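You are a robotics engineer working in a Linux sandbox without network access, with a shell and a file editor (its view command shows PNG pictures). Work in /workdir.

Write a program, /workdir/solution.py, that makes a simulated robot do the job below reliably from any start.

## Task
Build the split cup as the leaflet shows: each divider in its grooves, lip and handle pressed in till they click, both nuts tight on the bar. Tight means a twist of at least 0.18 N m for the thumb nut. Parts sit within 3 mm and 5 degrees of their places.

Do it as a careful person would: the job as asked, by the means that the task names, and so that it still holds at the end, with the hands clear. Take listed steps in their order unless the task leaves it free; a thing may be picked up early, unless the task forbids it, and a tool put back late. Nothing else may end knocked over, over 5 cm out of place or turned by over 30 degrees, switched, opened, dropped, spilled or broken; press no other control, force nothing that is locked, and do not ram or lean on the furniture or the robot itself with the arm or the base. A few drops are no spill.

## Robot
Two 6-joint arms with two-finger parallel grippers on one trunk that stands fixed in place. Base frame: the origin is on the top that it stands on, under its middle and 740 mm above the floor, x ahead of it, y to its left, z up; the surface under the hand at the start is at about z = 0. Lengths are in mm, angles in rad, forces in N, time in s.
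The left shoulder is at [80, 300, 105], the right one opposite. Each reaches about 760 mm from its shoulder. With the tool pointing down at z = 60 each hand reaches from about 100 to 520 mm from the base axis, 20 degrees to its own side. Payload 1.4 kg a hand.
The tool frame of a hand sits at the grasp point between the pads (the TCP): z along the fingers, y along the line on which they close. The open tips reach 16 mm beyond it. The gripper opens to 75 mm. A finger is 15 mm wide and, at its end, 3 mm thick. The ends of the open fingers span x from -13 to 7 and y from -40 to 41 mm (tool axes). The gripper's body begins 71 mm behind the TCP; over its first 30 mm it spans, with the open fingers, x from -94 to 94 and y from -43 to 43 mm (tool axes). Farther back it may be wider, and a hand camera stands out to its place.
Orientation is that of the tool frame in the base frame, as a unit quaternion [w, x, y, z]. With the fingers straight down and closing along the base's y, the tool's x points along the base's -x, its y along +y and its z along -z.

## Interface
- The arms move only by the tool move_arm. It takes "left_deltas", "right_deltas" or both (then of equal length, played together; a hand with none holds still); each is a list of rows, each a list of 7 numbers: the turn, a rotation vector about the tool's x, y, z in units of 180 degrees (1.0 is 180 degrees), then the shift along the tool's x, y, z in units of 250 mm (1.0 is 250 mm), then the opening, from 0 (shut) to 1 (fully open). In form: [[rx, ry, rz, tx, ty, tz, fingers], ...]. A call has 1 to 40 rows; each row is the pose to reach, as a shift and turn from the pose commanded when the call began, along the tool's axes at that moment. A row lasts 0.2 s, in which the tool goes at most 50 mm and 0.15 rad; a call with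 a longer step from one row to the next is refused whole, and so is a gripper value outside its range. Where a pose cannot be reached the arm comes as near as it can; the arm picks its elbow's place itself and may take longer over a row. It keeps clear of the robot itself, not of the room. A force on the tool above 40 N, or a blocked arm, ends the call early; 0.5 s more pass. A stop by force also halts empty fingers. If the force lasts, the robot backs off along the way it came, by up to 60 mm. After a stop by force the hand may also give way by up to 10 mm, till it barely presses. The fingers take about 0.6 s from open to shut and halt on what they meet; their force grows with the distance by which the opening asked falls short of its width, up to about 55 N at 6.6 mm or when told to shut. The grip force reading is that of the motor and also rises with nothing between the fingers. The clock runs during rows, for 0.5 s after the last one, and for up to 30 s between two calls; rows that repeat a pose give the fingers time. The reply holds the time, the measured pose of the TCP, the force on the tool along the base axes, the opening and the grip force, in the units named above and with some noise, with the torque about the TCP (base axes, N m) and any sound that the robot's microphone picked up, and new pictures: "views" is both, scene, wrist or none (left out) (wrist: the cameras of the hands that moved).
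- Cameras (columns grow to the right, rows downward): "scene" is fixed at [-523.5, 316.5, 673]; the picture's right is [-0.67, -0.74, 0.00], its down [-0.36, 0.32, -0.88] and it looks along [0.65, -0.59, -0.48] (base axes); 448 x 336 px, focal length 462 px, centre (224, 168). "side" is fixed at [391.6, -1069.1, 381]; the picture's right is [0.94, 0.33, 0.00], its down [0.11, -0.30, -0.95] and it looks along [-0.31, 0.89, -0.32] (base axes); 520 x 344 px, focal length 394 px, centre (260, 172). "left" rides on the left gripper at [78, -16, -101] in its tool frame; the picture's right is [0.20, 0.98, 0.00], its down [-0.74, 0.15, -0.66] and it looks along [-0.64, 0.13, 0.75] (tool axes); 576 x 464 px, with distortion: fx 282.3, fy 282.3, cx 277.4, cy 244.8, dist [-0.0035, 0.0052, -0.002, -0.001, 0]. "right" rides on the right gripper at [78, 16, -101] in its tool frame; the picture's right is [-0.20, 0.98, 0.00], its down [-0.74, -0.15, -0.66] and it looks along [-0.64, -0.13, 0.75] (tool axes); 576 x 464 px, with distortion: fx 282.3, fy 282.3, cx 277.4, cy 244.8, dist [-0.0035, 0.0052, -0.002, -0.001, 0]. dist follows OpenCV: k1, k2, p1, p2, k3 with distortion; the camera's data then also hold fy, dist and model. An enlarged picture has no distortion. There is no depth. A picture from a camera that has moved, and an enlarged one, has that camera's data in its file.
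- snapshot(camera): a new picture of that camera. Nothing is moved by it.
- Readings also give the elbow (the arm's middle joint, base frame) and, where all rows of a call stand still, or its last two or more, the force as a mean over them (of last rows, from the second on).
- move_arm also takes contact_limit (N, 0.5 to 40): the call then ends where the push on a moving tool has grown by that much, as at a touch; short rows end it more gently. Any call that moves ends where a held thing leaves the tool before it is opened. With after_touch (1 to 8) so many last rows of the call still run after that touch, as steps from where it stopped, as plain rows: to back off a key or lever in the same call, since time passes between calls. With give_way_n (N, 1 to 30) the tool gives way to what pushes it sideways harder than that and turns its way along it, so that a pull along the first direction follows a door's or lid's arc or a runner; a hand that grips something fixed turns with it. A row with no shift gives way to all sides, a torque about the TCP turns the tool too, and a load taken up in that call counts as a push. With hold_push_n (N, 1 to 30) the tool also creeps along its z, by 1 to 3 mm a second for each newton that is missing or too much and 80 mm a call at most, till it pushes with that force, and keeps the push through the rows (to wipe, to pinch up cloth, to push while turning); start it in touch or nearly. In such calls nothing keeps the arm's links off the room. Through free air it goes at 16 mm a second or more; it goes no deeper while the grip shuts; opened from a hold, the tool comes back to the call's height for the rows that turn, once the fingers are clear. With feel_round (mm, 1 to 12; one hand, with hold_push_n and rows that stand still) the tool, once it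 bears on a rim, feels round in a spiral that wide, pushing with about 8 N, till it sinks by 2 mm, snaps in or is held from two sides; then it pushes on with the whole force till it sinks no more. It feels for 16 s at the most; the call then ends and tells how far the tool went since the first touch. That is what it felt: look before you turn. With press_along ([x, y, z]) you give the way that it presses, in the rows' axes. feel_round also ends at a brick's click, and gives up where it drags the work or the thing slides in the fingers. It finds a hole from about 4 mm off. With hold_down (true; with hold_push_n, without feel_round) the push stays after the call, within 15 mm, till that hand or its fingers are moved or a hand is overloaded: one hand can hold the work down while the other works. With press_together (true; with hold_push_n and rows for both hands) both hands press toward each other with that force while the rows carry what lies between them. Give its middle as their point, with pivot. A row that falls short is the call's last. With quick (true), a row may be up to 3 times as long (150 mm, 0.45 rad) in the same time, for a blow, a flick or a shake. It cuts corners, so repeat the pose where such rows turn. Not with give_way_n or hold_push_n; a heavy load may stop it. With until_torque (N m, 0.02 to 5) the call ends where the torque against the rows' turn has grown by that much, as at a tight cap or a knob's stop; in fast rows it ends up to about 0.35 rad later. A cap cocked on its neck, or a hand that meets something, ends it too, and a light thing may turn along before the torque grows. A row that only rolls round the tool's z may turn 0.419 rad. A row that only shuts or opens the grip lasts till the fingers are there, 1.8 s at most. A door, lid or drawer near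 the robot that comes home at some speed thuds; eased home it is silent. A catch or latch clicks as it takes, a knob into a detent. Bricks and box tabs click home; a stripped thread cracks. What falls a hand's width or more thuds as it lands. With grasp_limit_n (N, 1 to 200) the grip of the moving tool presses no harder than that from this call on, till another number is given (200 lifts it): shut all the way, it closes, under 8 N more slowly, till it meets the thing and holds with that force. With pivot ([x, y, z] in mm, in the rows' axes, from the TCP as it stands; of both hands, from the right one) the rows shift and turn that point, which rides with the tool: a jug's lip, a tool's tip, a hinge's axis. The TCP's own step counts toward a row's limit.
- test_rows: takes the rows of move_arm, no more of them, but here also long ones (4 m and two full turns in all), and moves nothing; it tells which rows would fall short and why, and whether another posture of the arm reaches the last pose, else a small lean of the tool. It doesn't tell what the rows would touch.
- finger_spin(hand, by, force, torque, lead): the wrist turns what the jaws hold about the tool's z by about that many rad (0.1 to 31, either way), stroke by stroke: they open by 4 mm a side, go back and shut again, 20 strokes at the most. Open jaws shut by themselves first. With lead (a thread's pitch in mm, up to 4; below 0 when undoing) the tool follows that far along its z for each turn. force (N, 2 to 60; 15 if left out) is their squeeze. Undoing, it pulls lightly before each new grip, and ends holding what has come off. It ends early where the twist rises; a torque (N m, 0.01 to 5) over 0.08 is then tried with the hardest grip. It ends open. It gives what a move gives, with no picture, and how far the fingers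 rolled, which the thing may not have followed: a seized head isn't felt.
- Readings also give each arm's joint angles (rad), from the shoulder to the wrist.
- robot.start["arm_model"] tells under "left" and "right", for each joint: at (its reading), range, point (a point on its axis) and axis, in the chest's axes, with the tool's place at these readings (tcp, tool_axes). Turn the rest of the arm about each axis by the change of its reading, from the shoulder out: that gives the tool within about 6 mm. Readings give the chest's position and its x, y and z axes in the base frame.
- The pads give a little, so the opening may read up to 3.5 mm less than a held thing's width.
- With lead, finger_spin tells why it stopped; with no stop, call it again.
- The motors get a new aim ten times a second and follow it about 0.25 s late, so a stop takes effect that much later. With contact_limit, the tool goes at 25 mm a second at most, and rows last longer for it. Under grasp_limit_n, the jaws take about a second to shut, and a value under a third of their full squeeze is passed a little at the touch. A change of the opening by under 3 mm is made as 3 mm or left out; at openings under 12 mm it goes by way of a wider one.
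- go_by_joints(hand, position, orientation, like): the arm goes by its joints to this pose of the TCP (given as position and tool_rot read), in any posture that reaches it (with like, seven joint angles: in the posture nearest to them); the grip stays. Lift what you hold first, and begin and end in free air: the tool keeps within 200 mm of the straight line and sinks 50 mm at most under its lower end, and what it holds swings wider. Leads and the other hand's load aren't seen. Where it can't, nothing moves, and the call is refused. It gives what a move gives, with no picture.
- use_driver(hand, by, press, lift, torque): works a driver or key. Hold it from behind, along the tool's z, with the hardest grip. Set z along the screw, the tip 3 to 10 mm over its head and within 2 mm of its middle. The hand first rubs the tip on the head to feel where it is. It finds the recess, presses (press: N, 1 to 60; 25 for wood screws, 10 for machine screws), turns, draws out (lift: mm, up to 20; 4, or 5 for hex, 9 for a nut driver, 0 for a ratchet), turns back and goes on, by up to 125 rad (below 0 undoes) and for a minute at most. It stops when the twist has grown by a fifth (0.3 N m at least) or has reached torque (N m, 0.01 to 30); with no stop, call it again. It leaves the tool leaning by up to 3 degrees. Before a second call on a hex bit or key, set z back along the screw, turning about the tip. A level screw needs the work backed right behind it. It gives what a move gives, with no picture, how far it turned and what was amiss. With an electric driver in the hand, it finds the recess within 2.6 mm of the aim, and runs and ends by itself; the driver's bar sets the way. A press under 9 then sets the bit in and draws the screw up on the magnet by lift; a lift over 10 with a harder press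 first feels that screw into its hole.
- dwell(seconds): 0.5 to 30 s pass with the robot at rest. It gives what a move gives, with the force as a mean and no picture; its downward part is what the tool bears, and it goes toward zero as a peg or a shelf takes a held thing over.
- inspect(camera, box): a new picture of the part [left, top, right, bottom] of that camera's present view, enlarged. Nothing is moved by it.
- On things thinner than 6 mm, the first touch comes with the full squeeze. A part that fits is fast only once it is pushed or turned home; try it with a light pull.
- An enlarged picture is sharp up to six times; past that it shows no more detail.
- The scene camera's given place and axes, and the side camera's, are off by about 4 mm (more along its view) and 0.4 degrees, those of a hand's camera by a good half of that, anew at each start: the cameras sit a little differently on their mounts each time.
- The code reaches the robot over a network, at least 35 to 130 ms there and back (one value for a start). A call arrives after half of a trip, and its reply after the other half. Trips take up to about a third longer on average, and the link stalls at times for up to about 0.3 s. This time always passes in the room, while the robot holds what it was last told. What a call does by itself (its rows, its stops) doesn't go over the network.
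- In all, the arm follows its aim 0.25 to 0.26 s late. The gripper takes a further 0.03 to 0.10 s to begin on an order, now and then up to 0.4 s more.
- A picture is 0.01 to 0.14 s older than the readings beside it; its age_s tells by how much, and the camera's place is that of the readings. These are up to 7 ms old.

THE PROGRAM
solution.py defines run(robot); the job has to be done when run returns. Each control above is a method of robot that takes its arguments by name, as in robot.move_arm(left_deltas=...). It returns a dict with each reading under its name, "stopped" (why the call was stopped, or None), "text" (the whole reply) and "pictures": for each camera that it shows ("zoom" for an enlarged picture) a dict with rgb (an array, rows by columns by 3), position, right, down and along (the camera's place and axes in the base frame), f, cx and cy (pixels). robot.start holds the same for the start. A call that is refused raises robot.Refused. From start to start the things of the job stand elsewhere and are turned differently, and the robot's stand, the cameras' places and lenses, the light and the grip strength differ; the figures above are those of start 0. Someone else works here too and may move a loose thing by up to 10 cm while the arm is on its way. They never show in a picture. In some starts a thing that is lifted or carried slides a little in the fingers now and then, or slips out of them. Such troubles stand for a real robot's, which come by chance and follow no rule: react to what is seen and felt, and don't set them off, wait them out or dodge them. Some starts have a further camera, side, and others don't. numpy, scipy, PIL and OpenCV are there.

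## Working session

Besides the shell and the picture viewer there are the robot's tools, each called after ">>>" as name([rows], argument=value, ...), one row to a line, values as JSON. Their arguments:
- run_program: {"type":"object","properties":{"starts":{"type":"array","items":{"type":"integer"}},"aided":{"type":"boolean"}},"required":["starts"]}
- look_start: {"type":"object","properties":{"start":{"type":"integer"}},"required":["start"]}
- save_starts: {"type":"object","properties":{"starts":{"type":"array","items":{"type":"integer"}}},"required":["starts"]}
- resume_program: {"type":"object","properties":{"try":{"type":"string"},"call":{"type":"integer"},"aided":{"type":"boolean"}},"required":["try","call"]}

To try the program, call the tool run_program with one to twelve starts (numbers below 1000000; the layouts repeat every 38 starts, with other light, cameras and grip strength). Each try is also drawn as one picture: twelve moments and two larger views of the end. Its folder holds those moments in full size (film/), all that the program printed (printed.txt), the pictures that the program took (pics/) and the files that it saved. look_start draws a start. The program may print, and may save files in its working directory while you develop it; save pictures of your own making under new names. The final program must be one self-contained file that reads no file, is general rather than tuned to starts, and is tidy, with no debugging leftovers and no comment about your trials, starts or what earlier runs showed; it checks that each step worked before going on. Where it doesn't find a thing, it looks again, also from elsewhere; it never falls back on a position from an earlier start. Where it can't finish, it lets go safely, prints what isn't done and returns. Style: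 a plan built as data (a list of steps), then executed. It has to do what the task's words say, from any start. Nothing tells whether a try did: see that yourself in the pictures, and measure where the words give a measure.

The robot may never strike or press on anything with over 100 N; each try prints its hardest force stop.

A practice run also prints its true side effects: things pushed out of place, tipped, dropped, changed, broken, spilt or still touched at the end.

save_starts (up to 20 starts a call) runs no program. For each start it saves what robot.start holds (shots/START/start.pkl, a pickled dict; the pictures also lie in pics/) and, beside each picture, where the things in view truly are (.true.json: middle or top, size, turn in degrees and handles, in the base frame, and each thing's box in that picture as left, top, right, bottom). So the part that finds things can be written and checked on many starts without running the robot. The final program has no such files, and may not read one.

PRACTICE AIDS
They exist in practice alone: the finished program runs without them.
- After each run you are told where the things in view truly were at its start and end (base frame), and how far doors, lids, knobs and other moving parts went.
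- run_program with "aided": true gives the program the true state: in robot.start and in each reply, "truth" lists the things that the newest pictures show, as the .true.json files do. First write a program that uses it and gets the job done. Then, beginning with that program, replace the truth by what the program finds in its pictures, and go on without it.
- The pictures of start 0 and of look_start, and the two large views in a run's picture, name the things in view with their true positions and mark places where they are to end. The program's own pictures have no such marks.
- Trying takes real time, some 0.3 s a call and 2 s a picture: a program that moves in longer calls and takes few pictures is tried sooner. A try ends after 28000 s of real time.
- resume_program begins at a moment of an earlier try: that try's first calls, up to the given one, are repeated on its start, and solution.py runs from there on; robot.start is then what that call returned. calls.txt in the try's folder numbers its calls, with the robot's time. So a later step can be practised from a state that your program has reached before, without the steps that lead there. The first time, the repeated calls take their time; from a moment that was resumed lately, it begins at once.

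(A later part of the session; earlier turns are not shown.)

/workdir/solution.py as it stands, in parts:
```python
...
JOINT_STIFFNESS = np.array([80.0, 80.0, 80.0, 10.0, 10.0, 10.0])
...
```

```bash
cd /workdir && sed -n 1421,1836p solution.py
```

```text
def check_held(bench, part, fixture=None, learn=False):
    if not look_at(bench, part, fixture, learn):
        raise Trouble(f"the {part.kind.name} isn't seen between the fingers")


def grips(arm, kind):
    return abs(arm.opening - kind.width) < min(1.8, kind.width / 2)


def close_on(bench, part, hold, opening=0):
    arm, target = bench.arm, bench.place(part) @ hold
    if all(arm.settle(shifted(z=rise) @ target, (0, 0, TIP), 0.6) > 3 for rise in (0, 2)):
        raise Trouble(f"the fingers don't get round the {part.kind.name}")
    arm.set_opening(opening)
    if not grips(arm, part.kind):
        raise Trouble(f"the fingers missed the {part.kind.name}")


def take(bench, part, seat):
    """Shut the fingers on a part, without lifting it."""
    arm, hold = bench.arm, choose_hold(bench, part, seat)
    part.failed_holds += (bench.place(part) @ hold,)
    height = hover(bench, part, hold, 14)
    check_resting(bench, part, learn=True)
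    target = bench.place(part) @ hold
    arm.settle(shifted(z=height - 8) @ target, (0, 0, TIP), 1)
    arm.lower(target)
    close_on(bench, part, hold)
    part.failed_holds = part.failed_holds[:-1]
    if part.holder != "cup":
        part.source = Seat(part.holder, part.rest)
    # The pads centre the part between them and square it up.
    offset = twist_of(inverse(arm.pose) @ target) * [1, 0, 1, 0, 1, 0]
    part.holder, part.touching, part.stuck = "hand", part.holder, False
    part.rest = part.gripped = nudge(offset) @ inverse(hold)
    check_held(bench, part)
    part.gripped = part.rest


def lift(bench, part):
    arm, start = bench.arm, bench.arm.goal_pose
    if part.touching == "table":
        shift = bench.way_out(part)
        arm.glide(shifted(z=shift[2]) @ start, step=4)
        start = pose(shift) @ start
        part.source = Seat("table", shifted(*shift[:2]) @ part.source.rest)
        arm.glide(start, step=6)
    part.touching = None
    arm.glide(shifted(z=32) @ start, bench.lowest_point(), 6)


# ---------------------------------------------------------------- putting a part in


def hand_for(bench, part, seat, height, aside=(0, 0)):
    """The pose of the hand that holds the part that high over its seat."""
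    return bench.place(seat) @ shifted(*aside, height) @ inverse(part.rest)


def off_seat(bench, part, seat):
    """The part's shift (mm) and turn (degrees) from its seat."""
    within = inverse(bench.place(seat)) @ bench.place(part)
    turn = min((turn_vector(within @ turned(z=turn)) for turn in part.kind.turns), key=np.linalg.norm)
    return within[:3, 3], np.degrees(turn)


def height_over(bench, part, seat):
    return off_seat(bench, part, seat)[0][2]


def sits_in(bench, part, seat, height):
    """Whether the part is in line with its seat, and no higher over it than that."""
    shift, turn = off_seat(bench, part, seat)
    return np.abs(shift[:2]).max() < 2.5 and -4 < shift[2] < height and np.abs(turn[:2]).max() < 4


def check_room(bench, part, seat):
    room = bench.room_for_hand(hand_for(bench, part, seat, 0), round(bench.arm.opening), part)
    if room < -2:
        raise Trouble(f"the {part.kind.name} sits too far askew in the fingers")


def line_up(bench, part, seat, aside):
    """Bring the part's feet just over what takes them, and look till they are seen there."""
    for height in (part.kind.travel + 7, *[part.kind.travel + 3.5] * 3):
        check_room(bench, part, seat)
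        bench.arm.settle(hand_for(bench, part, seat, height, aside), apply(part.rest, part.kind.feet), 0.45)
        check_held(bench, part, seat.holder)
        wanted = apply(bench.place(seat) @ shifted(*aside, height), part.kind.feet)
        miss = np.linalg.norm((apply(bench.place(part), part.kind.feet) - wanted)[:, :2], axis=1).max()
        if miss < 0.8 and height < part.kind.travel + 4:
            break
    if miss > 4:
        raise Trouble(f"the {part.kind.name} can't be brought in line")


def lead_in(bench, part, seat):
    """Carry the part to its seat and start it there, trying again a little aside where it catches."""
    arm, kind = bench.arm, part.kind
    check_room(bench, part, seat)
    bench.travel(hand_for(bench, part, seat, kind.travel + 20))
    arm.come_to_rest()
    check_held(bench, part, seat.holder, learn=True)
    for aside in ((0, 0), (0, -1), (0, 0), (0, 1), (1, 0), (-1, 0), (0, -2), (0, 2)):
        line_up(bench, part, seat, aside)
        arm.glide(hand_for(bench, part, seat, kind.started - 4, aside), bench.lowest_point(), 2)
        if height_over(bench, part, seat) < kind.started:
            part.touching = seat.holder
            return
    raise Trouble(f"the {kind.name} doesn't go in")


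def bring(bench, part, seat):
    """Have the part in hand and started in its seat. Tells the seat as turned to suit the hand."""
    if part is not bench.held:
        take(bench, part, seat)
        (x, y, height), _ = off_seat(bench, part, seat)
        if np.hypot(x, y) < 5 and -5 < height < part.kind.travel - 2:
            seat = max((Seat(seat.holder, seat.rest @ turned(z=turn)) for turn in part.kind.turns),
                       key=lambda choice: bench.place(choice)[:3, 0] @ bench.place(part)[:3, 0])
            bench.arm.glide(hand_for(bench, part, seat, height), bench.lowest_point())
            return seat
        lift(bench, part)
    seat = facing(bench, part, seat)
    lead_in(bench, part, seat)
    return seat


def let_go(bench, part, seat):
    """Open the fingers, go up, and see that the part sits in its seat."""
    arm = bench.arm
    arm.set_opening(part.kind.width + 7)
    bench.hand_over(part, seat.holder, bench.place(seat) @ shifted(z=height_over(bench, part, seat)))
    arm.glide(shifted(z=50) @ arm.goal_pose, step=8)
    arm.set_opening(part.kind.opening)
    check_resting(bench, part)
    if not sits_in(bench, part, seat, 2.5):
        raise Trouble(f"the {part.kind.name} isn't in its place")
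    part.rest = seat.rest


def slide_in(bench, part, seat):
    arm, seat = bench.arm, bring(bench, part, seat)
    arm.lower(hand_for(bench, part, seat, 0), bench.lowest_point())
    for force in (5, 10, 15):
        arm.bear_down(force, bench.lowest_point())
        if height_over(bench, part, seat) < 1.5:
            break
    arm.bear_down(1, bench.lowest_point())
    let_go(bench, part, seat)


def set_down(bench, part, place):
    """Lower the held part till it is felt to be borne, and let it go."""
    arm, hand = bench.arm, place @ inverse(part.rest)
    try:
        bench.travel(shifted(z=20) @ hand)
        arm.lower(shifted(z=-12) @ hand, bench.lowest_point(), stage=2, give=3)
    except HeldUp:
        arm.glide(shifted(z=(arm.pose - arm.goal_pose)[2, 3]) @ arm.goal_pose, bench.lowest_point())
    else:
        raise Trouble(f"there is no table under the {part.kind.name}")
    arm.set_opening(part.kind.opening)
    bench.hand_over(part, "table", place)
    bench.rise()


def put_back(bench):
    part = bench.held
    if part and part.source.holder == "table":
        set_down(bench, part, part.source.rest)
    elif part:
        slide_in(bench, part, part.source)


def set_aside(bench, part, places):
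    """Set the held part down at one of the first of the places where the hand has room."""
    costs = [cost_of(bench, place @ inverse(part.rest), part) + 0.1 * rank for rank, place in enumerate(places)]
    if min(costs, default=np.inf) > NO_ROOM:
        raise Trouble(f"the table has no room for the {part.kind.name}")
    set_down(bench, part, places[np.argmin(costs)])


def empty_hand(bench):
    if bench.held:
        set_aside(bench, bench.held, bench.free_places(bench.held))


def lies_well(bench, kind, place):
    """Whether a part at that place can be taken by one of its first holds with room to spare, and go straight up."""
    part = Part(kind, "table", place)
    hands = [place @ turned(z=turn) @ hold for hold in kind.holds[:4] for turn in kind.turns]
    return bench.room_to_rise(part) > 12 and any(cost_of(bench, hand, part) < ROOMY for hand in hands)


def move_clear(bench, part, coming):
    """Move a loose part to a bare spot, if it would lie badly once the coming parts are on the cup."""
    later, places = copy(bench), []
    later.parts = [Part(other.kind, "cup", coming[other.kind].rest) if other.kind in coming else other
                   for other in bench.parts if other is not part]
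    if part is bench.held or not lies_well(later, part.kind, bench.place(part)):
        places = list(islice((place for place in bench.free_places(part) if lies_well(later, part.kind, place)), 12))
    if not places:
        put_back(bench)
        return
    if part is not bench.held:
        take(bench, part, Seat("table", places[0]))
        lift(bench, part)
    set_aside(bench, part, places)
    check_resting(bench, part)


def click_in(bench, part, seat):
    arm, seat = bench.arm, bring(bench, part, seat)
    arm.lower(hand_for(bench, part, seat, 0.5), bench.lowest_point())
    for force in (9, 14, 19, 24, 28, 32):
        arm.bear_down(force, bench.lowest_point())
        arm.bear_down(2, bench.lowest_point())
        if arm.heard("snap", "click"):
            break
    let_go(bench, part, seat)
    if not arm.heard("snap", "click"):
        raise Trouble(f"the {part.kind.name} hasn't clicked")


# ---------------------------------------------------------------- screwing a nut on

STROKE = 210.0       # degrees
MOST_STROKES = 18
THREAD_PITCH = 1.25
TURNING_HOLD = pinch(-3, 5.5)
LIGHT_SQUEEZE = 3.0  # mm short of the nut's width: the fingers slip before the thread can suffer
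# Twists as read from the wrist's wind-up (N m); up to 0.15 of that may be friction.
SNUG, ENOUGH, TIGHT = 0.17, 0.36, 0.55


def turn_about(arm, axis, hold, start, end, sink=0.0):
    """Take the hand clockwise down the thread, from one angle to another (degrees). Tells the twist it then bears."""
    goals = [arm.goal]
    for angle in np.linspace(start, end, int(abs(end - start) / 7.1) + 2)[1:]:
        place = axis @ shifted(z=-sink - THREAD_PITCH * angle / 360) @ turned(z=-angle)
        goals.append(arm.reachable_joints(place @ hold, inverse(hold)[:3, 3], goals[-1]))
    arm.play(goals[1:])
    twist = (arm.goal - arm.joints)[-1] * JOINT_STIFFNESS[-1]
    return twist


def stroke(bench, part, seat):
    """Turn the gripped nut till the wrist or the thread ends, let go and turn back. Tells whether it is tight."""
    arm, kind, height = bench.arm, part.kind, height_over(bench, part, seat)
    axis = bench.place(seat) @ shifted(z=height)
    hold, angle, twist, strained, tight = inverse(axis) @ arm.pose, 0.0, 0.0, 0.0, False
    while angle < STROKE and not tight:
        opening, step = (0, 1.2) if twist > SNUG else (kind.width - LIGHT_SQUEEZE, 21 if height < 2 else 70)
        if opening != arm.asked_opening:
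            arm.set_opening(opening)
        start, angle = angle, min(angle + step, STROKE)
        twist = turn_about(arm, axis, hold, start, angle, sink=2 * (height > kind.travel - 1))
        strained += step * (twist > ENOUGH)
        tight = twist > TIGHT or strained > 20
    eased = angle - np.degrees(twist / JOINT_STIFFNESS[-1])
    turn_about(arm, axis, hold, angle, eased)
    arm.set_opening(kind.opening)
    bench.hand_over(part, "cup", axis @ shifted(z=-THREAD_PITCH * angle / 360))
    turn_about(arm, axis, hold, eased, 0, sink=-2)
    arm.come_to_rest()
    return tight


def screw_on(bench, part, seat):
    arm, kind, hold = bench.arm, part.kind, TURNING_HOLD
    heading = arm.chain.bearing(bench.place(seat)[:3, 3]) + STROKE / 2 - 90
    seat = Seat(seat.holder, seat.rest @ turned(z=heading - heading_of(bench.place(seat))))
    if part.holder == "cup":
        part.rest = seat.rest @ shifted(z=height_over(bench, part, seat))
        hover(bench, part, hold, 10)
        check_resting(bench, part)
    else:
        if part is not bench.held:
            take(bench, part, seat)
            lift(bench, part)
        lead_in(bench, part, seat)
        bench.hand_over(part, "cup")
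    for _ in range(MOST_STROKES):
        if arm.asked_opening:
            part.rest = seat.rest @ shifted(z=height_over(bench, part, seat))
            close_on(bench, part, hold, kind.width - LIGHT_SQUEEZE)
        tight = stroke(bench, part, seat)
        check_resting(bench, part)
        if tight and sits_in(bench, part, seat, 2):
            return
    raise Trouble(f"the {kind.name} doesn't come tight")


# ---------------------------------------------------------------- the plan

ATTEMPTS = 6


@dataclass
class Step:
    aim: str
    action: callable
    arguments: tuple = ()


def next_part(bench, kind, seat):
    """The next part of a kind that is still to be fitted, after looking for whatever has been moved."""
    part = next(part for part in bench.parts if part.kind is kind and not part.fitted)
    for name in sorted(bench.moved):
        bench.find_fixture(name)
    if part.missing:
        find_again(bench, part, seat)
        part.missing = part.stuck = False
    return part


def keep_in_reach(bench, kind, seat, coming):
    move_clear(bench, next_part(bench, kind, seat), coming)


def fit(bench, kind, method, seat):
    part = next_part(bench, kind, seat)
    method(bench, part, seat)
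    part.fitted = True


def groove(number):
    return Seat("cup", shifted(number * GROOVE_PITCH, 0, FLOOR))


def stud(side):
    return Seat("cup", shifted(side * STUD_X, 0, POST_TOP + BAR_HEIGHT))


LIP_SEAT, HANDLE_SEAT = Seat("cup", shifted(0, -63.9, 50.2)), Seat("cup", shifted(0, 67.1, 47))
BAR_SEAT = Seat("cup", shifted(z=POST_TOP) @ turned(z=90))
OVERHANGING = {POURING_LIP: LIP_SEAT, CUP_HANDLE: HANDLE_SEAT}

PLAN = [
    Step("find the cup", find_cup),
    Step("find the dividers", find_dividers),
    Step("slide in the wide divider", fit, (WIDE_DIVIDER, slide_in, groove(0))),
    Step("slide in the first medium divider", fit, (MEDIUM_DIVIDER, slide_in, groove(1))),
    Step("slide in the second medium divider", fit, (MEDIUM_DIVIDER, slide_in, groove(-1))),
    Step("slide in the first narrow divider", fit, (NARROW_DIVIDER, slide_in, groove(2))),
    Step("slide in the second narrow divider", fit, (NARROW_DIVIDER, slide_in, groove(-2))),
    Step("find the lip and the handle", find_lip_and_handle),
    Step("find the bar", find_on_table, (CLAMP_BAR,)),
    Step("find the first nut", find_on_table, (THUMB_NUT,)),
    Step("find the second nut", find_on_table, (THUMB_NUT,)),
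    Step("keep the bar in reach", keep_in_reach, (CLAMP_BAR, BAR_SEAT, OVERHANGING)),
    Step("click in the lip", fit, (POURING_LIP, click_in, LIP_SEAT)),
    Step("click in the handle", fit, (CUP_HANDLE, click_in, HANDLE_SEAT)),
    Step("lay the bar over the studs", fit, (CLAMP_BAR, slide_in, BAR_SEAT)),
    Step("screw the first nut tight", fit, (THUMB_NUT, screw_on, stud(1))),
    Step("screw the second nut tight", fit, (THUMB_NUT, screw_on, stud(-1))),
]


def recover(bench):
    """After a trouble, go up. A part that is in the cup is let go first, since it might take the cup along."""
    arm, part = bench.arm, bench.held
    arm.come_to_rest()
    if part and not grips(arm, part.kind):
        bench.hand_over(part, "table")
        part.missing = True
    elif part and part.touching == "cup":
        bench.hand_over(part, "cup")
        part.stuck = True
    elif part and part.touching:
        lift(bench, part)
    if not bench.held and arm.asked_opening < arm.opening - 1:
        arm.glide(arm.pose)
        arm.set_opening(arm.opening + 9)
    bench.rise()
    if bench.held:
        arm.come_to_rest()
        look_at(bench, bench.held, None)


def carry_out(bench, step):
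    """Try a step till it has worked. Tells whether it has."""
    bench.arm.sounds.clear()
    for attempt in range(ATTEMPTS):
        try:
            if attempt:
                recover(bench)
            if attempt in (2, 4):
                put_back(bench)
            step.action(bench, *step.arguments)
            return True
        except Trouble as trouble:
            print(f"Trying to {step.aim}: {trouble}.")
    return False


def stand_clear(bench):
    """Go to that one of the lookouts which is farthest from the cup."""
    cup = bench.frames.get("cup", np.eye(4))
    lookouts = [lookout(bench.arm, bearing, *SURVEY_RINGS[0]) for bearing in SURVEY_BEARINGS[:4]]
    bench.travel(max(lookouts, key=lambda place: np.linalg.norm((place - cup)[:2, 3])))


CLOSING = [Step("put back what is in hand", put_back), Step("empty the hand", empty_hand),
           Step("take the hand clear", stand_clear)]


def run(robot):
    bench = Bench(Arm(robot))
    remaining = list(PLAN)
    while remaining and carry_out(bench, remaining[0]):
        remaining.pop(0)
    for step in [Step("free the hand", recover)] * bool(remaining) + CLOSING:
        carry_out(bench, step)
    print("Not done: " + "; ".join(step.aim for step in remaining) + "." if remaining else "The split cup is built.")
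```

```bash
cd /workdir && python - <<'E'
s=open('solution.py').read()
a="    twist = (arm.goal - arm.joints)[-1] * JOINT_STIFFNESS[-1]\n    return twist\n"
assert a in s
s=s.replace(a,"    return (arm.goal - arm.joints)[-1] * JOINT_STIFFNESS[-1]\n")
open('solution.py','w').write(s)
E
python -c "import solution; print(len(solution.PLAN))"; cp solution.py final_039.py; md5sum solution.py
```

```text
17
cdcdd220f89b83c8bbba372372e99947  solution.py
```

>>> run_program(starts=[415,416,417,418,419,420,421,422,423,424,425,426])

```text
start 415: the program ran to its end; ended at 1472 s after 1173 calls; force stops 0; side effects: none; picture: runs/039_start415/film.png
truly, at the start (base frame, mm): narrow divider middle [254.0, -425.0, 47.0], turned -90.0 degrees; medium divider middle [374.0, -425.0, 47.0], turned -90.0 degrees; wide divider middle [336.0, -425.0, 47.0], turned -90.0 degrees; medium divider middle [216.0, -425.0, 47.0], turned -90.0 degrees; narrow divider middle [294.0, -425.0, 47.0], turned -90.0 degrees; clamp bar middle [214.0, -77.0, 6.0], turned -100.0 degrees; thumb nut middle [191.0, -511.0, 8.0], turned -79.0 degrees; thumb nut middle [324.0, -532.0, 8.0], turned -119.0 degrees; cup handle middle [231.0, 50.0, 42.0], turned -90.0 degrees; pouring lip middle [301.0, 48.0, 39.0], turned -90.0 degrees; scraper middle [278.0, -630.0, 61.0], turned -90.0 degrees; beaker middle [253.0, -730.0, 45.0], turned -90.0 degrees; scraper middle [338.0, -630.0, 61.0], turned -90.0 degrees; paddle middle [363.0, -730.0, 83.0], turned -90.0 degrees; mixer stand middle [278.0, -910.0, 77.0], turned -90.0 degrees; leaflet middle [447.0, 690.0, 133.0], turned -90.0 degrees
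truly, at the end (base frame, mm): narrow divider middle [333.0, -201.0, 51.0], turned 90.0 degrees; medium divider middle [276.0, -201.0, 51.0], turned 90.0 degrees; wide divider middle [295.0, -201.0, 51.0], turned 90.0 degrees; medium divider middle [314.0, -201.0, 51.0], turned 90.0 degrees; narrow divider middle [257.0, -201.0, 51.0], turned 90.0 degrees; clamp bar middle [295.0, -200.0, 99.0], turned -90.0 degrees; thumb nut middle [364.0, -200.0, 112.0], turned 136.0 degrees; thumb nut middle [226.0, -200.0, 112.0], turned 14.0 degrees; cup handle middle [295.0, -111.0, 55.0], turned -90.0 degrees; pouring lip middle [295.0, -274.0, 71.0], turned -90.0 degrees; scraper middle [278.0, -630.0, 61.0], turned -90.0 degrees; scraper middle [338.0, -630.0, 61.0], turned -90.0 degrees; beaker middle [253.0, -730.0, 45.0], turned -90.0 degrees; paddle middle [363.0, -730.0, 83.0], turned -90.0 degrees; split cup middle [295.0, -197.0, 59.0], turned -90.0 degrees; leaflet middle [447.0, 690.0, 133.0], turned -90.0 degrees
The split cup is built.

start 416: the program ran to its end; ended at 1300 s after 1032 calls; force stops 0; side effects: none; picture: runs/039_start416/film.png
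truly, at the start (base frame, mm): narrow divider middle [254.0, -425.0, 47.0], turned -90.0 degrees; medium divider middle [374.0, -425.0, 47.0], turned -90.0 degrees; wide divider middle [336.0, -425.0, 47.0], turned -90.0 degrees; medium divider middle [216.0, -425.0, 47.0], turned -90.0 degrees; narrow divider middle [294.0, -425.0, 47.0], turned -90.0 degrees; clamp bar middle [349.0, -29.0, 6.0], turned -95.0 degrees; thumb nut middle [201.0, -550.0, 8.0], turned -57.0 degrees; thumb nut middle [159.0, -453.0, 8.0], turned -60.0 degrees; cup handle middle [231.0, 50.0, 42.0], turned -90.0 degrees; pouring lip middle [301.0, 48.0, 39.0], turned -90.0 degrees; scraper middle [278.0, -630.0, 61.0], turned -90.0 degrees; scraper middle [338.0, -630.0, 61.0], turned -90.0 degrees; beaker middle [253.0, -730.0, 45.0], turned -90.0 degrees; flat stick middle [235.0, 505.0, 109.0], turned 180.0 degrees; drip glass middle [218.0, 505.0, 50.0], turned -90.0 degrees; paddle middle [363.0, -730.0, 83.0], turned -90.0 degrees
truly, at the end (base frame, mm): narrow divider middle [333.0, -202.0, 51.0], turned 90.0 degrees; medium divider middle [276.0, -201.0, 51.0], turned 90.0 degrees; wide divider middle [295.0, -201.0, 51.0], turned 90.0 degrees; medium divider middle [314.0, -201.0, 51.0], turned 90.0 degrees; narrow divider middle [257.0, -201.0, 51.0], turned 90.0 degrees; clamp bar middle [295.0, -201.0, 99.0], turned -90.0 degrees; thumb nut middle [226.0, -200.0, 112.0], turned 169.0 degrees; thumb nut middle [364.0, -201.0, 112.0], turned 153.0 degrees; cup handle middle [295.0, -111.0, 55.0], turned -90.0 degrees; pouring lip middle [295.0, -274.0, 71.0], turned -90.0 degrees; scraper middle [278.0, -630.0, 61.0], turned -90.0 degrees; scraper middle [338.0, -630.0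, 61.0], turned -90.0 degrees; flat stick middle [235.0, 505.0, 109.0], turned 180.0 degrees; drip glass middle [218.0, 505.0, 50.0], turned -90.0 degrees; beaker middle [253.0, -730.0, 45.0], turned -90.0 degrees; paddle middle [363.0, -730.0, 83.0], turned -90.0 degrees
The split cup is built.

start 417: the program ran to its end; ended at 1444 s after 1138 calls; force stops 0; side effects: none; picture: runs/039_start417/film.png
truly, at the start (base frame, mm): narrow divider middle [254.0, -425.0, 47.0], turned -90.0 degrees; medium divider middle [374.0, -425.0, 47.0], turned -90.0 degrees; wide divider middle [336.0, -425.0, 47.0], turned -90.0 degrees; medium divider middle [216.0, -425.0, 47.0], turned -90.0 degrees; narrow divider middle [294.0, -425.0, 47.0], turned -90.0 degrees; clamp bar middle [245.0, -53.0, 6.0], turned -105.0 degrees; thumb nut middle [134.0, -536.0, 8.0], turned -81.0 degrees; thumb nut middle [199.0, -559.0, 8.0], turned -86.0 degrees; cup handle middle [231.0, 50.0, 42.0], turned -90.0 degrees; pouring lip middle [301.0, 48.0, 39.0], turned -90.0 degrees; scraper middle [278.0, -630.0, 61.0], turned -90.0 degrees; scraper middle [338.0, -630.0, 61.0], turned -90.0 degrees; beaker middle [253.0, -730.0, 45.0], turned -90.0 degrees; paddle middle [363.0, -730.0, 83.0], turned -90.0 degrees; split cup middle [295.0, -196.0, 59.0], turned -90.0 degrees; mixer stand middle [278.0, -910.0, 77.0], turned -90.0 degrees
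truly, at the end (base frame, mm): narrow divider middle [332.0, -200.0, 51.0], turned 90.0 degrees; medium divider middle [275.0, -200.0, 51.0], turned 90.0 degrees; wide divider middle [294.0, -201.0, 51.0], turned 90.0 degrees; medium divider middle [313.0, -201.0, 51.0], turned 90.0 degrees; narrow divider middle [256.0, -199.0, 51.0], turned 90.0 degrees; clamp bar middle [294.0, -200.0, 99.0], turned -91.0 degrees; thumb nut middle [363.0, -201.0, 112.0], turned 92.0 degrees; thumb nut middle [225.0, -200.0, 112.0], turned 161.0 degrees; cup handle middle [295.0, -111.0, 55.0], turned -90.0 degrees; pouring lip middle [294.0, -274.0, 71.0], turned -91.0 degrees; scraper middle [278.0, -630.0, 61.0], turned -90.0 degrees; scraper middle [338.0, -630.0, 61.0], turned -90.0 degrees; beaker middle [253.0, -730.0, 45.0], turned -90.0 degrees; paddle middle [363.0, -730.0, 83.0], turned -90.0 degrees; split cup middle [294.0, -196.0, 59.0], turned -90.0 degrees; leaflet middle [447.0, 690.0, 133.0], turned -90.0 degrees
The split cup is built.

start 418: the program ran to its end; ended at 1515 s after 1143 calls; force stops 0; side effects: none; picture: runs/039_start418/film.png
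truly, at the start (base frame, mm): narrow divider middle [254.0, -425.0, 47.0], turned -90.0 degrees; medium divider middle [374.0, -425.0, 47.0], turned -90.0 degrees; wide divider middle [336.0, -425.0, 47.0], turned -90.0 degrees; medium divider middle [216.0, -425.0, 47.0], turned -90.0 degrees; narrow divider middle [294.0, -425.0, 47.0], turned -90.0 degrees; clamp bar middle [220.0, -52.0, 6.0], turned -98.0 degrees; thumb nut middle [132.0, -516.0, 8.0], turned -109.0 degrees; thumb nut middle [386.0, -560.0, 8.0], turned -121.0 degrees; cup handle middle [231.0, 50.0, 42.0], turned -90.0 degrees; pouring lip middle [301.0, 48.0, 39.0], turned -90.0 degrees; scraper middle [278.0, -630.0, 61.0], turned -90.0 degrees; scraper middle [338.0, -630.0, 61.0], turned -90.0 degrees; beaker middle [253.0, -730.0, 45.0], turned -90.0 degrees; flat stick middle [235.0, 505.0, 109.0], turned 180.0 degrees; drip glass middle [218.0, 505.0, 50.0], turned -90.0 degrees; paddle middle [363.0, -730.0, 83.0], turned -90.0 degrees
truly, at the end (base frame, mm): narrow divider middle [257.0, -199.0, 51.0], turned 90.0 degrees; medium divider middle [314.0, -200.0, 51.0], turned 90.0 degrees; wide divider middle [295.0, -200.0, 51.0], turned 90.0 degrees; medium divider middle [276.0, -201.0, 51.0], turned 90.0 degrees; narrow divider middle [333.0, -201.0, 51.0], turned 90.0 degrees; clamp bar middle [294.0, -200.0, 99.0], turned -91.0 degrees; thumb nut middle [363.0, -200.0, 112.0], turned 60.0 degrees; thumb nut middle [225.0, -200.0, 112.0], turned 39.0 degrees; cup handle middle [295.0, -111.0, 55.0], turned -91.0 degrees; pouring lip middle [294.0, -274.0, 71.0], turned -91.0 degrees; scraper middle [278.0, -630.0, 61.0], turned -90.0 degrees; flat stick middle [235.0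, 505.0, 109.0], turned 180.0 degrees; drip glass middle [218.0, 505.0, 50.0], turned -90.0 degrees; scraper middle [338.0, -630.0, 61.0], turned -90.0 degrees; spout cap middle [153.0, 435.0, 11.0], turned -90.0 degrees; beaker middle [253.0, -730.0, 45.0], turned -90.0 degrees
The split cup is built.

start 419: the program ran to its end; ended at 1445 s after 1129 calls; force stops 0; side effects: none; picture: runs/039_start419/film.png
truly, at the start (base frame, mm): narrow divider middle [254.0, -425.0, 47.0], turned -90.0 degrees; medium divider middle [374.0, -425.0, 47.0], turned -90.0 degrees; wide divider middle [336.0, -425.0, 47.0], turned -90.0 degrees; medium divider middle [216.0, -425.0, 47.0], turned -90.0 degrees; narrow divider middle [294.0, -425.0, 47.0], turned -90.0 degrees; clamp bar middle [273.0, -68.0, 6.0], turned -98.0 degrees; thumb nut middle [230.0, -545.0, 8.0], turned -63.0 degrees; thumb nut middle [159.0, -443.0, 8.0], turned -104.0 degrees; cup handle middle [231.0, 50.0, 42.0], turned -90.0 degrees; pouring lip middle [301.0, 48.0, 39.0], turned -90.0 degrees; scraper middle [278.0, -630.0, 61.0], turned -90.0 degrees; scraper middle [338.0, -630.0, 61.0], turned -90.0 degrees; beaker middle [253.0, -730.0, 45.0], turned -90.0 degrees; paddle middle [363.0, -730.0, 83.0], turned -90.0 degrees; split cup middle [295.0, -196.0, 59.0], turned -90.0 degrees; mixer stand middle [278.0, -910.0, 77.0], turned -90.0 degrees
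truly, at the end (base frame, mm): narrow divider middle [333.0, -199.0, 51.0], turned 90.0 degrees; medium divider middle [276.0, -199.0, 51.0], turned 90.0 degrees; wide divider middle [294.0, -199.0, 51.0], turned 90.0 degrees; medium divider middle [314.0, -200.0, 51.0], turned 90.0 degrees; narrow divider middle [257.0, -198.0, 51.0], turned 90.0 degrees; clamp bar middle [295.0, -200.0, 99.0], turned -91.0 degrees; thumb nut middle [225.0, -200.0, 112.0], turned 42.0 degrees; thumb nut middle [363.0, -200.0, 112.0], turned 92.0 degrees; cup handle middle [295.0, -110.0, 55.0], turned -90.0 degrees; pouring lip middle [294.0, -274.0, 71.0], turned -91.0 degrees; scraper middle [278.0, -630.0, 61.0], turned -90.0 degrees; scraper middle [338.0, -630.0, 61.0], turned -90.0 degrees; beaker middle [253.0, -730.0, 45.0], turned -90.0 degrees; paddle middle [363.0, -730.0, 83.0], turned -90.0 degrees; split cup middle [294.0, -196.0, 59.0], turned -90.0 degrees; leaflet middle [447.0, 690.0, 133.0], turned -90.0 degrees
The split cup is built.

start 420: the program ran to its end; ended at 1359 s after 1032 calls; force stops 0; side effects: none; picture: runs/039_start420/film.png
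truly, at the start (base frame, mm): narrow divider middle [254.0, -425.0, 47.0], turned -90.0 degrees; medium divider middle [374.0, -425.0, 47.0], turned -90.0 degrees; wide divider middle [336.0, -425.0, 47.0], turned -90.0 degrees; medium divider middle [216.0, -425.0, 47.0], turned -90.0 degrees; narrow divider middle [294.0, -425.0, 47.0], turned -90.0 degrees; clamp bar middle [184.0, -57.0, 6.0], turned -100.0 degrees; thumb nut middle [186.0, -512.0, 8.0], turned -70.0 degrees; thumb nut middle [361.0, -524.0, 8.0], turned -94.0 degrees; cup handle middle [231.0, 50.0, 42.0], turned -90.0 degrees; pouring lip middle [301.0, 48.0, 39.0], turned -90.0 degrees; scraper middle [278.0, -630.0, 61.0], turned -90.0 degrees; beaker middle [253.0, -730.0, 45.0], turned -90.0 degrees; scraper middle [338.0, -630.0, 61.0], turned -90.0 degrees; paddle middle [363.0, -730.0, 83.0], turned -90.0 degrees; drip glass middle [218.0, 505.0, 50.0], turned -90.0 degrees; spout cap middle [153.0, 435.0, 11.0], turned -90.0 degrees
truly, at the end (base frame, mm): narrow divider middle [333.0, -201.0, 51.0], turned 90.0 degrees; medium divider middle [276.0, -200.0, 51.0], turned 90.0 degrees; wide divider middle [295.0, -200.0, 51.0], turned 90.0 degrees; medium divider middle [314.0, -201.0, 51.0], turned 90.0 degrees; narrow divider middle [257.0, -200.0, 51.0], turned 90.0 degrees; clamp bar middle [295.0, -200.0, 99.0], turned -90.0 degrees; thumb nut middle [364.0, -201.0, 112.0], turned 95.0 degrees; thumb nut middle [226.0, -200.0, 112.0], turned 75.0 degrees; cup handle middle [295.0, -111.0, 55.0], turned -90.0 degrees; pouring lip middle [294.0, -274.0, 71.0], turned -90.0 degrees; scraper middle [278.0, -630.0, 61.0], turned -90.0 degrees; scraper middle [338.0, -630.0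, 61.0], turned -90.0 degrees; drip glass middle [218.0, 505.0, 50.0], turned -90.0 degrees; beaker middle [253.0, -730.0, 45.0], turned -90.0 degrees; spout cap middle [153.0, 435.0, 11.0], turned -90.0 degrees; paddle middle [363.0, -730.0, 83.0], turned -90.0 degrees
The split cup is built.

start 421: the program ran to its end; ended at 1465 s after 1210 calls; force stops 0; side effects: none; picture: runs/039_start421/film.png
truly, at the start (base frame, mm): narrow divider middle [254.0, -425.0, 47.0], turned -90.0 degrees; medium divider middle [374.0, -425.0, 47.0], turned -90.0 degrees; wide divider middle [336.0, -425.0, 47.0], turned -90.0 degrees; medium divider middle [216.0, -425.0, 47.0], turned -90.0 degrees; narrow divider middle [294.0, -425.0, 47.0], turned -90.0 degrees; clamp bar middle [235.0, -59.0, 6.0], turned -97.0 degrees; thumb nut middle [147.0, -431.0, 8.0], turned -104.0 degrees; thumb nut middle [375.0, -551.0, 8.0], turned -73.0 degrees; cup handle middle [231.0, 50.0, 42.0], turned -90.0 degrees; pouring lip middle [301.0, 48.0, 39.0], turned -90.0 degrees; scraper middle [278.0, -630.0, 61.0], turned -90.0 degrees; scraper middle [338.0, -630.0, 61.0], turned -90.0 degrees; beaker middle [253.0, -730.0, 45.0], turned -90.0 degrees; paddle middle [363.0, -730.0, 83.0], turned -90.0 degrees; split cup middle [295.0, -196.0, 59.0], turned -90.0 degrees; mixer stand middle [278.0, -910.0, 77.0], turned -90.0 degrees
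truly, at the end (base frame, mm): narrow divider middle [333.0, -201.0, 51.0], turned 89.0 degrees; medium divider middle [275.0, -200.0, 51.0], turned 90.0 degrees; wide divider middle [295.0, -201.0, 51.0], turned 90.0 degrees; medium divider middle [314.0, -201.0, 51.0], turned 90.0 degrees; narrow divider middle [257.0, -200.0, 51.0], turned 90.0 degrees; clamp bar middle [294.0, -200.0, 99.0], turned -91.0 degrees; thumb nut middle [363.0, -201.0, 112.0], turned 94.0 degrees; thumb nut middle [225.0, -199.0, 112.0], turned 72.0 degrees; cup handle middle [295.0, -110.0, 55.0], turned -91.0 degrees; pouring lip middle [294.0, -274.0, 71.0], turned -91.0 degrees; scraper middle [278.0, -630.0, 61.0], turned -90.0 degrees; scraper middle [338.0, -630.0, 61.0], turned -90.0 degrees; beaker middle [253.0, -730.0, 45.0], turned -90.0 degrees; paddle middle [363.0, -730.0, 83.0], turned -90.0 degrees; split cup middle [294.0, -196.0, 59.0], turned -90.0 degrees; leaflet middle [447.0, 690.0, 133.0], turned -90.0 degrees
The split cup is built.

start 422: the program ran to its end; ended at 1425 s after 1095 calls; force stops 0; side effects: none; picture: runs/039_start422/film.png
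truly, at the start (base frame, mm): narrow divider middle [254.0, -425.0, 47.0], turned -90.0 degrees; medium divider middle [374.0, -425.0, 47.0], turned -90.0 degrees; wide divider middle [336.0, -425.0, 47.0], turned -90.0 degrees; medium divider middle [216.0, -425.0, 47.0], turned -90.0 degrees; narrow divider middle [294.0, -425.0, 47.0], turned -90.0 degrees; clamp bar middle [226.0, -36.0, 6.0], turned -107.0 degrees; thumb nut middle [165.0, -425.0, 8.0], turned -82.0 degrees; thumb nut middle [158.0, -521.0, 8.0], turned -109.0 degrees; cup handle middle [231.0, 50.0, 42.0], turned -90.0 degrees; pouring lip middle [301.0, 48.0, 39.0], turned -90.0 degrees; scraper middle [278.0, -630.0, 61.0], turned -90.0 degrees; beaker middle [253.0, -730.0, 45.0], turned -90.0 degrees; scraper middle [338.0, -630.0, 61.0], turned -90.0 degrees; paddle middle [363.0, -730.0, 83.0], turned -90.0 degrees; flat stick middle [235.0, 505.0, 109.0], turned 180.0 degrees; drip glass middle [218.0, 505.0, 50.0], turned -90.0 degrees
truly, at the end (base frame, mm): narrow divider middle [332.0, -200.0, 51.0], turned 90.0 degrees; medium divider middle [276.0, -200.0, 51.0], turned 90.0 degrees; wide divider middle [295.0, -199.0, 51.0], turned 90.0 degrees; medium divider middle [314.0, -200.0, 51.0], turned 90.0 degrees; narrow divider middle [256.0, -199.0, 51.0], turned 90.0 degrees; clamp bar middle [294.0, -200.0, 99.0], turned -90.0 degrees; thumb nut middle [225.0, -199.0, 112.0], turned 135.0 degrees; thumb nut middle [363.0, -200.0, 112.0], turned 65.0 degrees; cup handle middle [295.0, -110.0, 55.0], turned -90.0 degrees; pouring lip middle [294.0, -274.0, 71.0], turned -90.0 degrees; scraper middle [278.0, -630.0, 61.0], turned -90.0 degrees; flat stick middle [235.0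, 505.0, 109.0], turned 180.0 degrees; scraper middle [338.0, -630.0, 61.0], turned -90.0 degrees; drip glass middle [218.0, 505.0, 50.0], turned -90.0 degrees; beaker middle [253.0, -730.0, 45.0], turned -90.0 degrees; spout cap middle [153.0, 435.0, 11.0], turned -90.0 degrees
The split cup is built.

start 423: the program ran to its end; ended at 1399 s after 1124 calls; force stops 0; side effects: none; picture: runs/039_start423/film.png
truly, at the start (base frame, mm): narrow divider middle [254.0, -425.0, 47.0], turned -90.0 degrees; medium divider middle [374.0, -425.0, 47.0], turned -90.0 degrees; wide divider middle [336.0, -425.0, 47.0], turned -90.0 degrees; medium divider middle [216.0, -425.0, 47.0], turned -90.0 degrees; narrow divider middle [294.0, -425.0, 47.0], turned -90.0 degrees; clamp bar middle [353.0, -47.0, 6.0], turned -87.0 degrees; thumb nut middle [338.0, -548.0, 8.0], turned -55.0 degrees; thumb nut middle [220.0, -518.0, 8.0], turned -123.0 degrees; cup handle middle [231.0, 50.0, 42.0], turned -90.0 degrees; pouring lip middle [301.0, 48.0, 39.0], turned -90.0 degrees; scraper middle [278.0, -630.0, 61.0], turned -90.0 degrees; scraper middle [338.0, -630.0, 61.0], turned -90.0 degrees; beaker middle [253.0, -730.0, 45.0], turned -90.0 degrees; flat stick middle [235.0, 505.0, 109.0], turned 180.0 degrees; paddle middle [363.0, -730.0, 83.0], turned -90.0 degrees; drip glass middle [218.0, 505.0, 50.0], turned -90.0 degrees
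truly, at the end (base frame, mm): narrow divider middle [333.0, -201.0, 51.0], turned 90.0 degrees; medium divider middle [275.0, -200.0, 51.0], turned 90.0 degrees; wide divider middle [294.0, -200.0, 51.0], turned 90.0 degrees; medium divider middle [313.0, -200.0, 51.0], turned 90.0 degrees; narrow divider middle [256.0, -199.0, 51.0], turned 90.0 degrees; clamp bar middle [295.0, -199.0, 99.0], turned -90.0 degrees; thumb nut middle [225.0, -199.0, 112.0], turned 72.0 degrees; thumb nut middle [363.0, -200.0, 112.0], turned 65.0 degrees; cup handle middle [295.0, -110.0, 55.0], turned -91.0 degrees; pouring lip middle [294.0, -274.0, 71.0], turned -90.0 degrees; scraper middle [278.0, -630.0, 61.0], turned -90.0 degrees; flat stick middle [235.0, 505.0, 109.0], turned 180.0 degrees; scraper middle [338.0, -630.0, 61.0], turned -90.0 degrees; drip glass middle [218.0, 505.0, 50.0], turned -90.0 degrees; beaker middle [253.0, -730.0, 45.0], turned -90.0 degrees; split cup middle [294.0, -196.0, 59.0], turned -90.0 degrees
The split cup is built.

start 424: the program ran to its end; ended at 1466 s after 1188 calls; force stops 0; side effects: none; picture: runs/039_start424/film.png
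truly, at the start (base frame, mm): narrow divider middle [254.0, -425.0, 47.0], turned -90.0 degrees; medium divider middle [374.0, -425.0, 47.0], turned -90.0 degrees; wide divider middle [336.0, -425.0, 47.0], turned -90.0 degrees; medium divider middle [216.0, -425.0, 47.0], turned -90.0 degrees; narrow divider middle [294.0, -425.0, 47.0], turned -90.0 degrees; clamp bar middle [275.0, -71.0, 6.0], turned -92.0 degrees; thumb nut middle [165.0, -425.0, 8.0], turned -87.0 degrees; thumb nut middle [144.0, -501.0, 8.0], turned -67.0 degrees; cup handle middle [231.0, 50.0, 42.0], turned -90.0 degrees; pouring lip middle [301.0, 48.0, 39.0], turned -90.0 degrees; scraper middle [278.0, -630.0, 61.0], turned -90.0 degrees; beaker middle [253.0, -730.0, 45.0], turned -90.0 degrees; scraper middle [338.0, -630.0, 61.0], turned -90.0 degrees; paddle middle [363.0, -730.0, 83.0], turned -90.0 degrees; mixer stand middle [278.0, -910.0, 77.0], turned -90.0 degrees; leaflet middle [447.0, 690.0, 133.0], turned -90.0 degrees
truly, at the end (base frame, mm): narrow divider middle [332.0, -201.0, 51.0], turned 90.0 degrees; medium divider middle [275.0, -200.0, 51.0], turned 90.0 degrees; wide divider middle [294.0, -201.0, 51.0], turned 90.0 degrees; medium divider middle [313.0, -201.0, 51.0], turned 90.0 degrees; narrow divider middle [256.0, -201.0, 51.0], turned 90.0 degrees; clamp bar middle [295.0, -200.0, 99.0], turned -91.0 degrees; thumb nut middle [226.0, -199.0, 112.0], turned 136.0 degrees; thumb nut middle [364.0, -201.0, 112.0], turned 123.0 degrees; cup handle middle [295.0, -111.0, 55.0], turned -90.0 degrees; pouring lip middle [294.0, -274.0, 71.0], turned -91.0 degrees; scraper middle [278.0, -630.0, 61.0], turned -90.0 degrees; scraper middle [338.0, -630.0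, 61.0], turned -90.0 degrees; beaker middle [253.0, -730.0, 45.0], turned -90.0 degrees; paddle middle [363.0, -730.0, 83.0], turned -90.0 degrees; split cup middle [295.0, -196.0, 59.0], turned -90.0 degrees; leaflet middle [447.0, 690.0, 133.0], turned -90.0 degrees
The split cup is built.

start 425: the program ran to its end; ended at 1483 s after 1170 calls; force stops 0; side effects: none; picture: runs/039_start425/film.png
truly, at the start (base frame, mm): narrow divider middle [254.0, -425.0, 47.0], turned -90.0 degrees; medium divider middle [374.0, -425.0, 47.0], turned -90.0 degrees; wide divider middle [336.0, -425.0, 47.0], turned -90.0 degrees; medium divider middle [216.0, -425.0, 47.0], turned -90.0 degrees; narrow divider middle [294.0, -425.0, 47.0], turned -90.0 degrees; clamp bar middle [322.0, -67.0, 6.0], turned -78.0 degrees; thumb nut middle [127.0, -483.0, 8.0], turned -55.0 degrees; thumb nut middle [247.0, -521.0, 8.0], turned -101.0 degrees; cup handle middle [231.0, 50.0, 42.0], turned -90.0 degrees; pouring lip middle [301.0, 48.0, 39.0], turned -90.0 degrees; scraper middle [278.0, -630.0, 61.0], turned -90.0 degrees; beaker middle [253.0, -730.0, 45.0], turned -90.0 degrees; scraper middle [338.0, -630.0, 61.0], turned -90.0 degrees; paddle middle [363.0, -730.0, 83.0], turned -90.0 degrees; mixer stand middle [278.0, -910.0, 77.0], turned -90.0 degrees; leaflet middle [447.0, 690.0, 133.0], turned -90.0 degrees
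truly, at the end (base frame, mm): narrow divider middle [332.0, -200.0, 51.0], turned 90.0 degrees; medium divider middle [275.0, -200.0, 51.0], turned 90.0 degrees; wide divider middle [294.0, -200.0, 51.0], turned 90.0 degrees; medium divider middle [313.0, -200.0, 51.0], turned 90.0 degrees; narrow divider middle [256.0, -199.0, 51.0], turned 90.0 degrees; clamp bar middle [295.0, -200.0, 99.0], turned -91.0 degrees; thumb nut middle [225.0, -200.0, 112.0], turned 134.0 degrees; thumb nut middle [363.0, -201.0, 112.0], turned 36.0 degrees; cup handle middle [295.0, -111.0, 55.0], turned -90.0 degrees; pouring lip middle [294.0, -274.0, 71.0], turned -90.0 degrees; scraper middle [278.0, -630.0, 61.0], turned -90.0 degrees; scraper middle [338.0, -630.0, 61.0], turned -90.0 degrees; beaker middle [253.0, -730.0, 45.0], turned -90.0 degrees; paddle middle [363.0, -730.0, 83.0], turned -90.0 degrees; split cup middle [294.0, -197.0, 59.0], turned -90.0 degrees; leaflet middle [447.0, 690.0, 133.0], turned -90.0 degrees
Trying to lay the bar over the studs: stopped in row 5 (right hand): the held thing left the tool; the commanded pose is now the measured one.
The split cup is built.

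start 426: the program ran to its end; ended at 1505 s after 1189 calls; force stops 0; side effects: none; picture: runs/039_start426/film.png
truly, at the start (base frame, mm): narrow divider middle [254.0, -425.0, 47.0], turned -90.0 degrees; medium divider middle [374.0, -425.0, 47.0], turned -90.0 degrees; wide divider middle [336.0, -425.0, 47.0], turned -90.0 degrees; medium divider middle [216.0, -425.0, 47.0], turned -90.0 degrees; narrow divider middle [294.0, -425.0, 47.0], turned -90.0 degrees; clamp bar middle [318.0, -79.0, 6.0], turned -90.0 degrees; thumb nut middle [172.0, -569.0, 8.0], turned -95.0 degrees; thumb nut middle [305.0, -540.0, 8.0], turned -114.0 degrees; cup handle middle [231.0, 50.0, 42.0], turned -90.0 degrees; pouring lip middle [301.0, 48.0, 39.0], turned -90.0 degrees; scraper middle [278.0, -630.0, 61.0], turned -90.0 degrees; beaker middle [253.0, -730.0, 45.0], turned -90.0 degrees; scraper middle [338.0, -630.0, 61.0], turned -90.0 degrees; paddle middle [363.0, -730.0, 83.0], turned -90.0 degrees; flat stick middle [235.0, 505.0, 109.0], turned 180.0 degrees; mixer stand middle [278.0, -910.0, 77.0], turned -90.0 degrees
truly, at the end (base frame, mm): narrow divider middle [333.0, -200.0, 51.0], turned 90.0 degrees; medium divider middle [275.0, -199.0, 51.0], turned 90.0 degrees; wide divider middle [294.0, -200.0, 51.0], turned 90.0 degrees; medium divider middle [313.0, -200.0, 51.0], turned 90.0 degrees; narrow divider middle [256.0, -199.0, 51.0], turned 90.0 degrees; clamp bar middle [295.0, -199.0, 99.0], turned -90.0 degrees; thumb nut middle [225.0, -199.0, 112.0], turned 104.0 degrees; thumb nut middle [363.0, -200.0, 112.0], turned 4.0 degrees; cup handle middle [295.0, -110.0, 55.0], turned -90.0 degrees; pouring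 lip middle [294.0, -274.0, 71.0], turned -90.0 degrees; scraper middle [278.0, -630.0, 61.0], turned -90.0 degrees; flat stick middle [235.0, 505.0, 109.0], turned 180.0 degrees; scraper middle [338.0, -630.0, 61.0], turned -90.0 degrees; beaker middle [253.0, -730.0, 45.0], turned -90.0 degrees; paddle middle [363.0, -730.0, 83.0], turned -90.0 degrees; split cup middle [294.0, -196.0, 59.0], turned -90.0 degrees
The split cup is built.
```

View /workdir/runs/039_start425/film.png

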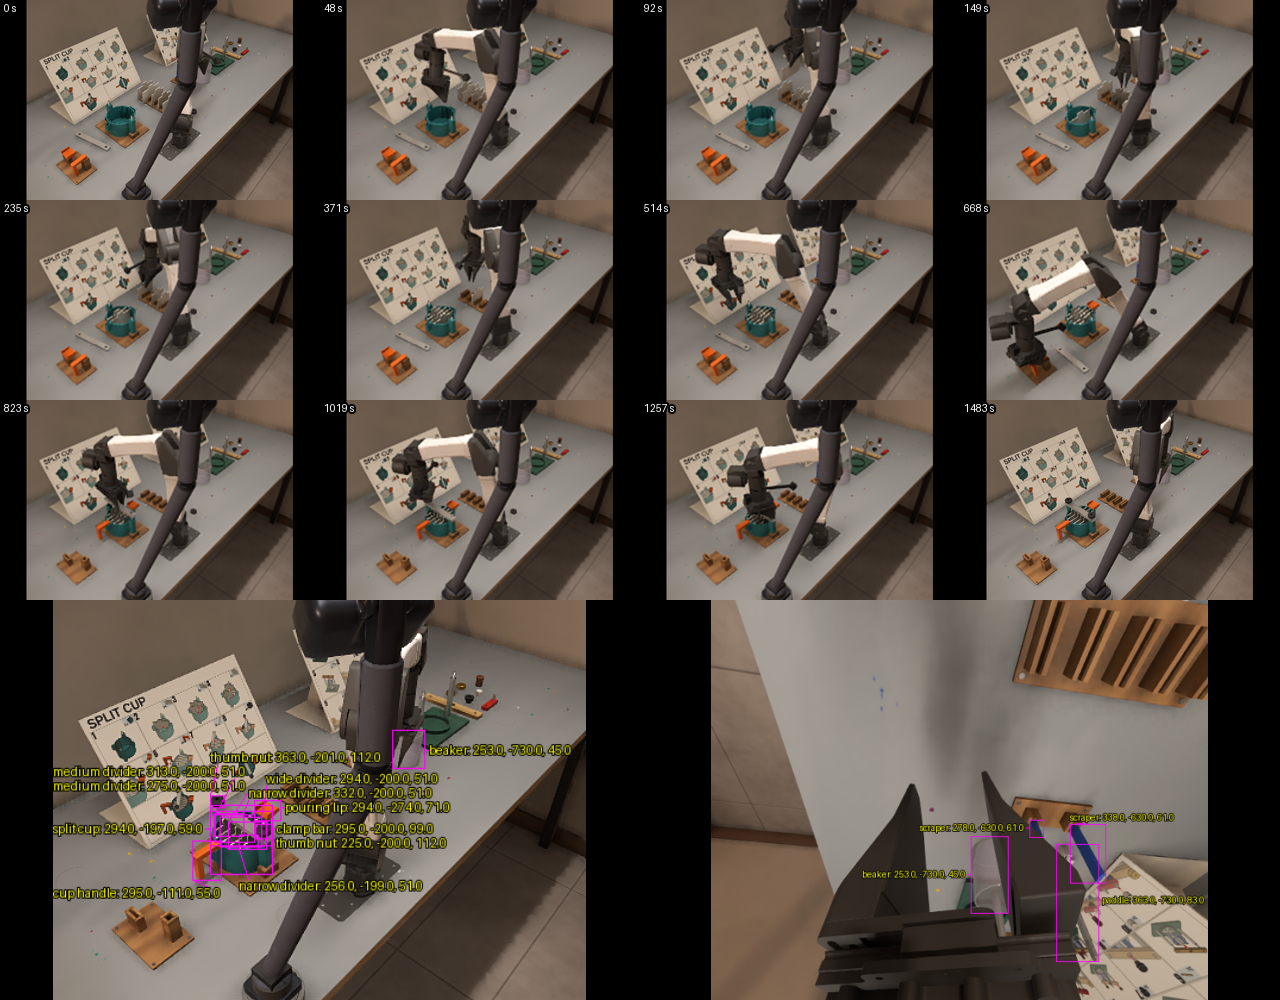

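```bash
cd /workdir && md5sum solution.py final_039.py; ls runs/039_start425; cat runs/039_start425/printed.txt | cut -c1-300; grep -n -i "left the tool\|thud\|snap\|click\|crack" runs/039_start425/calls.txt | cut -c1-260; head -5 runs/039_start425/calls.txt | cut -c1-300; for d in runs/039_*; do echo $d $(grep -c -i "snap\|click" $d/calls.txt) $(grep -c -i "thud\|crack" $d/calls.txt) $(wc -l < $d/printed.txt); done
```

```text
cdcdd220f89b83c8bbba372372e99947  solution.py
cdcdd220f89b83c8bbba372372e99947  final_039.py
calls.txt
film
film.png
pics
printed.txt
solution.py
Trying to lay the bar over the studs: stopped in row 5 (right hand): the held thing left the tool; the commanded pose is now the measured one.
The split cup is built.
8:8 10.8 s snapshot
11:11 13.8 s snapshot
14:14 16.8 s snapshot
17:17 19.9 s snapshot
20:20 22.9 s snapshot
23:23 26.0 s snapshot
46:46 69.8 s snapshot
403:403 467.0 s snapshot
410:410 477.2 s snapshot
417:417 486.9 s snapshot
425:425 499.6 s snapshot
632:632 764.9 s snapshot
637:637 769.2 s snapshot
1 1.2 s move_arm
2 2.0 s go_by_joints
3 6.8 s move_arm
4 7.9 s move_arm
5 8.0 s inspect
runs/039_start415 11 0 1
runs/039_start416 11 0 1
runs/039_start417 11 0 1
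runs/039_start418 11 0 1
runs/039_start419 11 0 1
runs/039_start420 11 0 1
runs/039_start421 11 0 1
runs/039_start422 11 0 1
runs/039_start423 11 0 1
runs/039_start424 11 0 1
runs/039_start425 13 0 2
runs/039_start426 11 0 1
```

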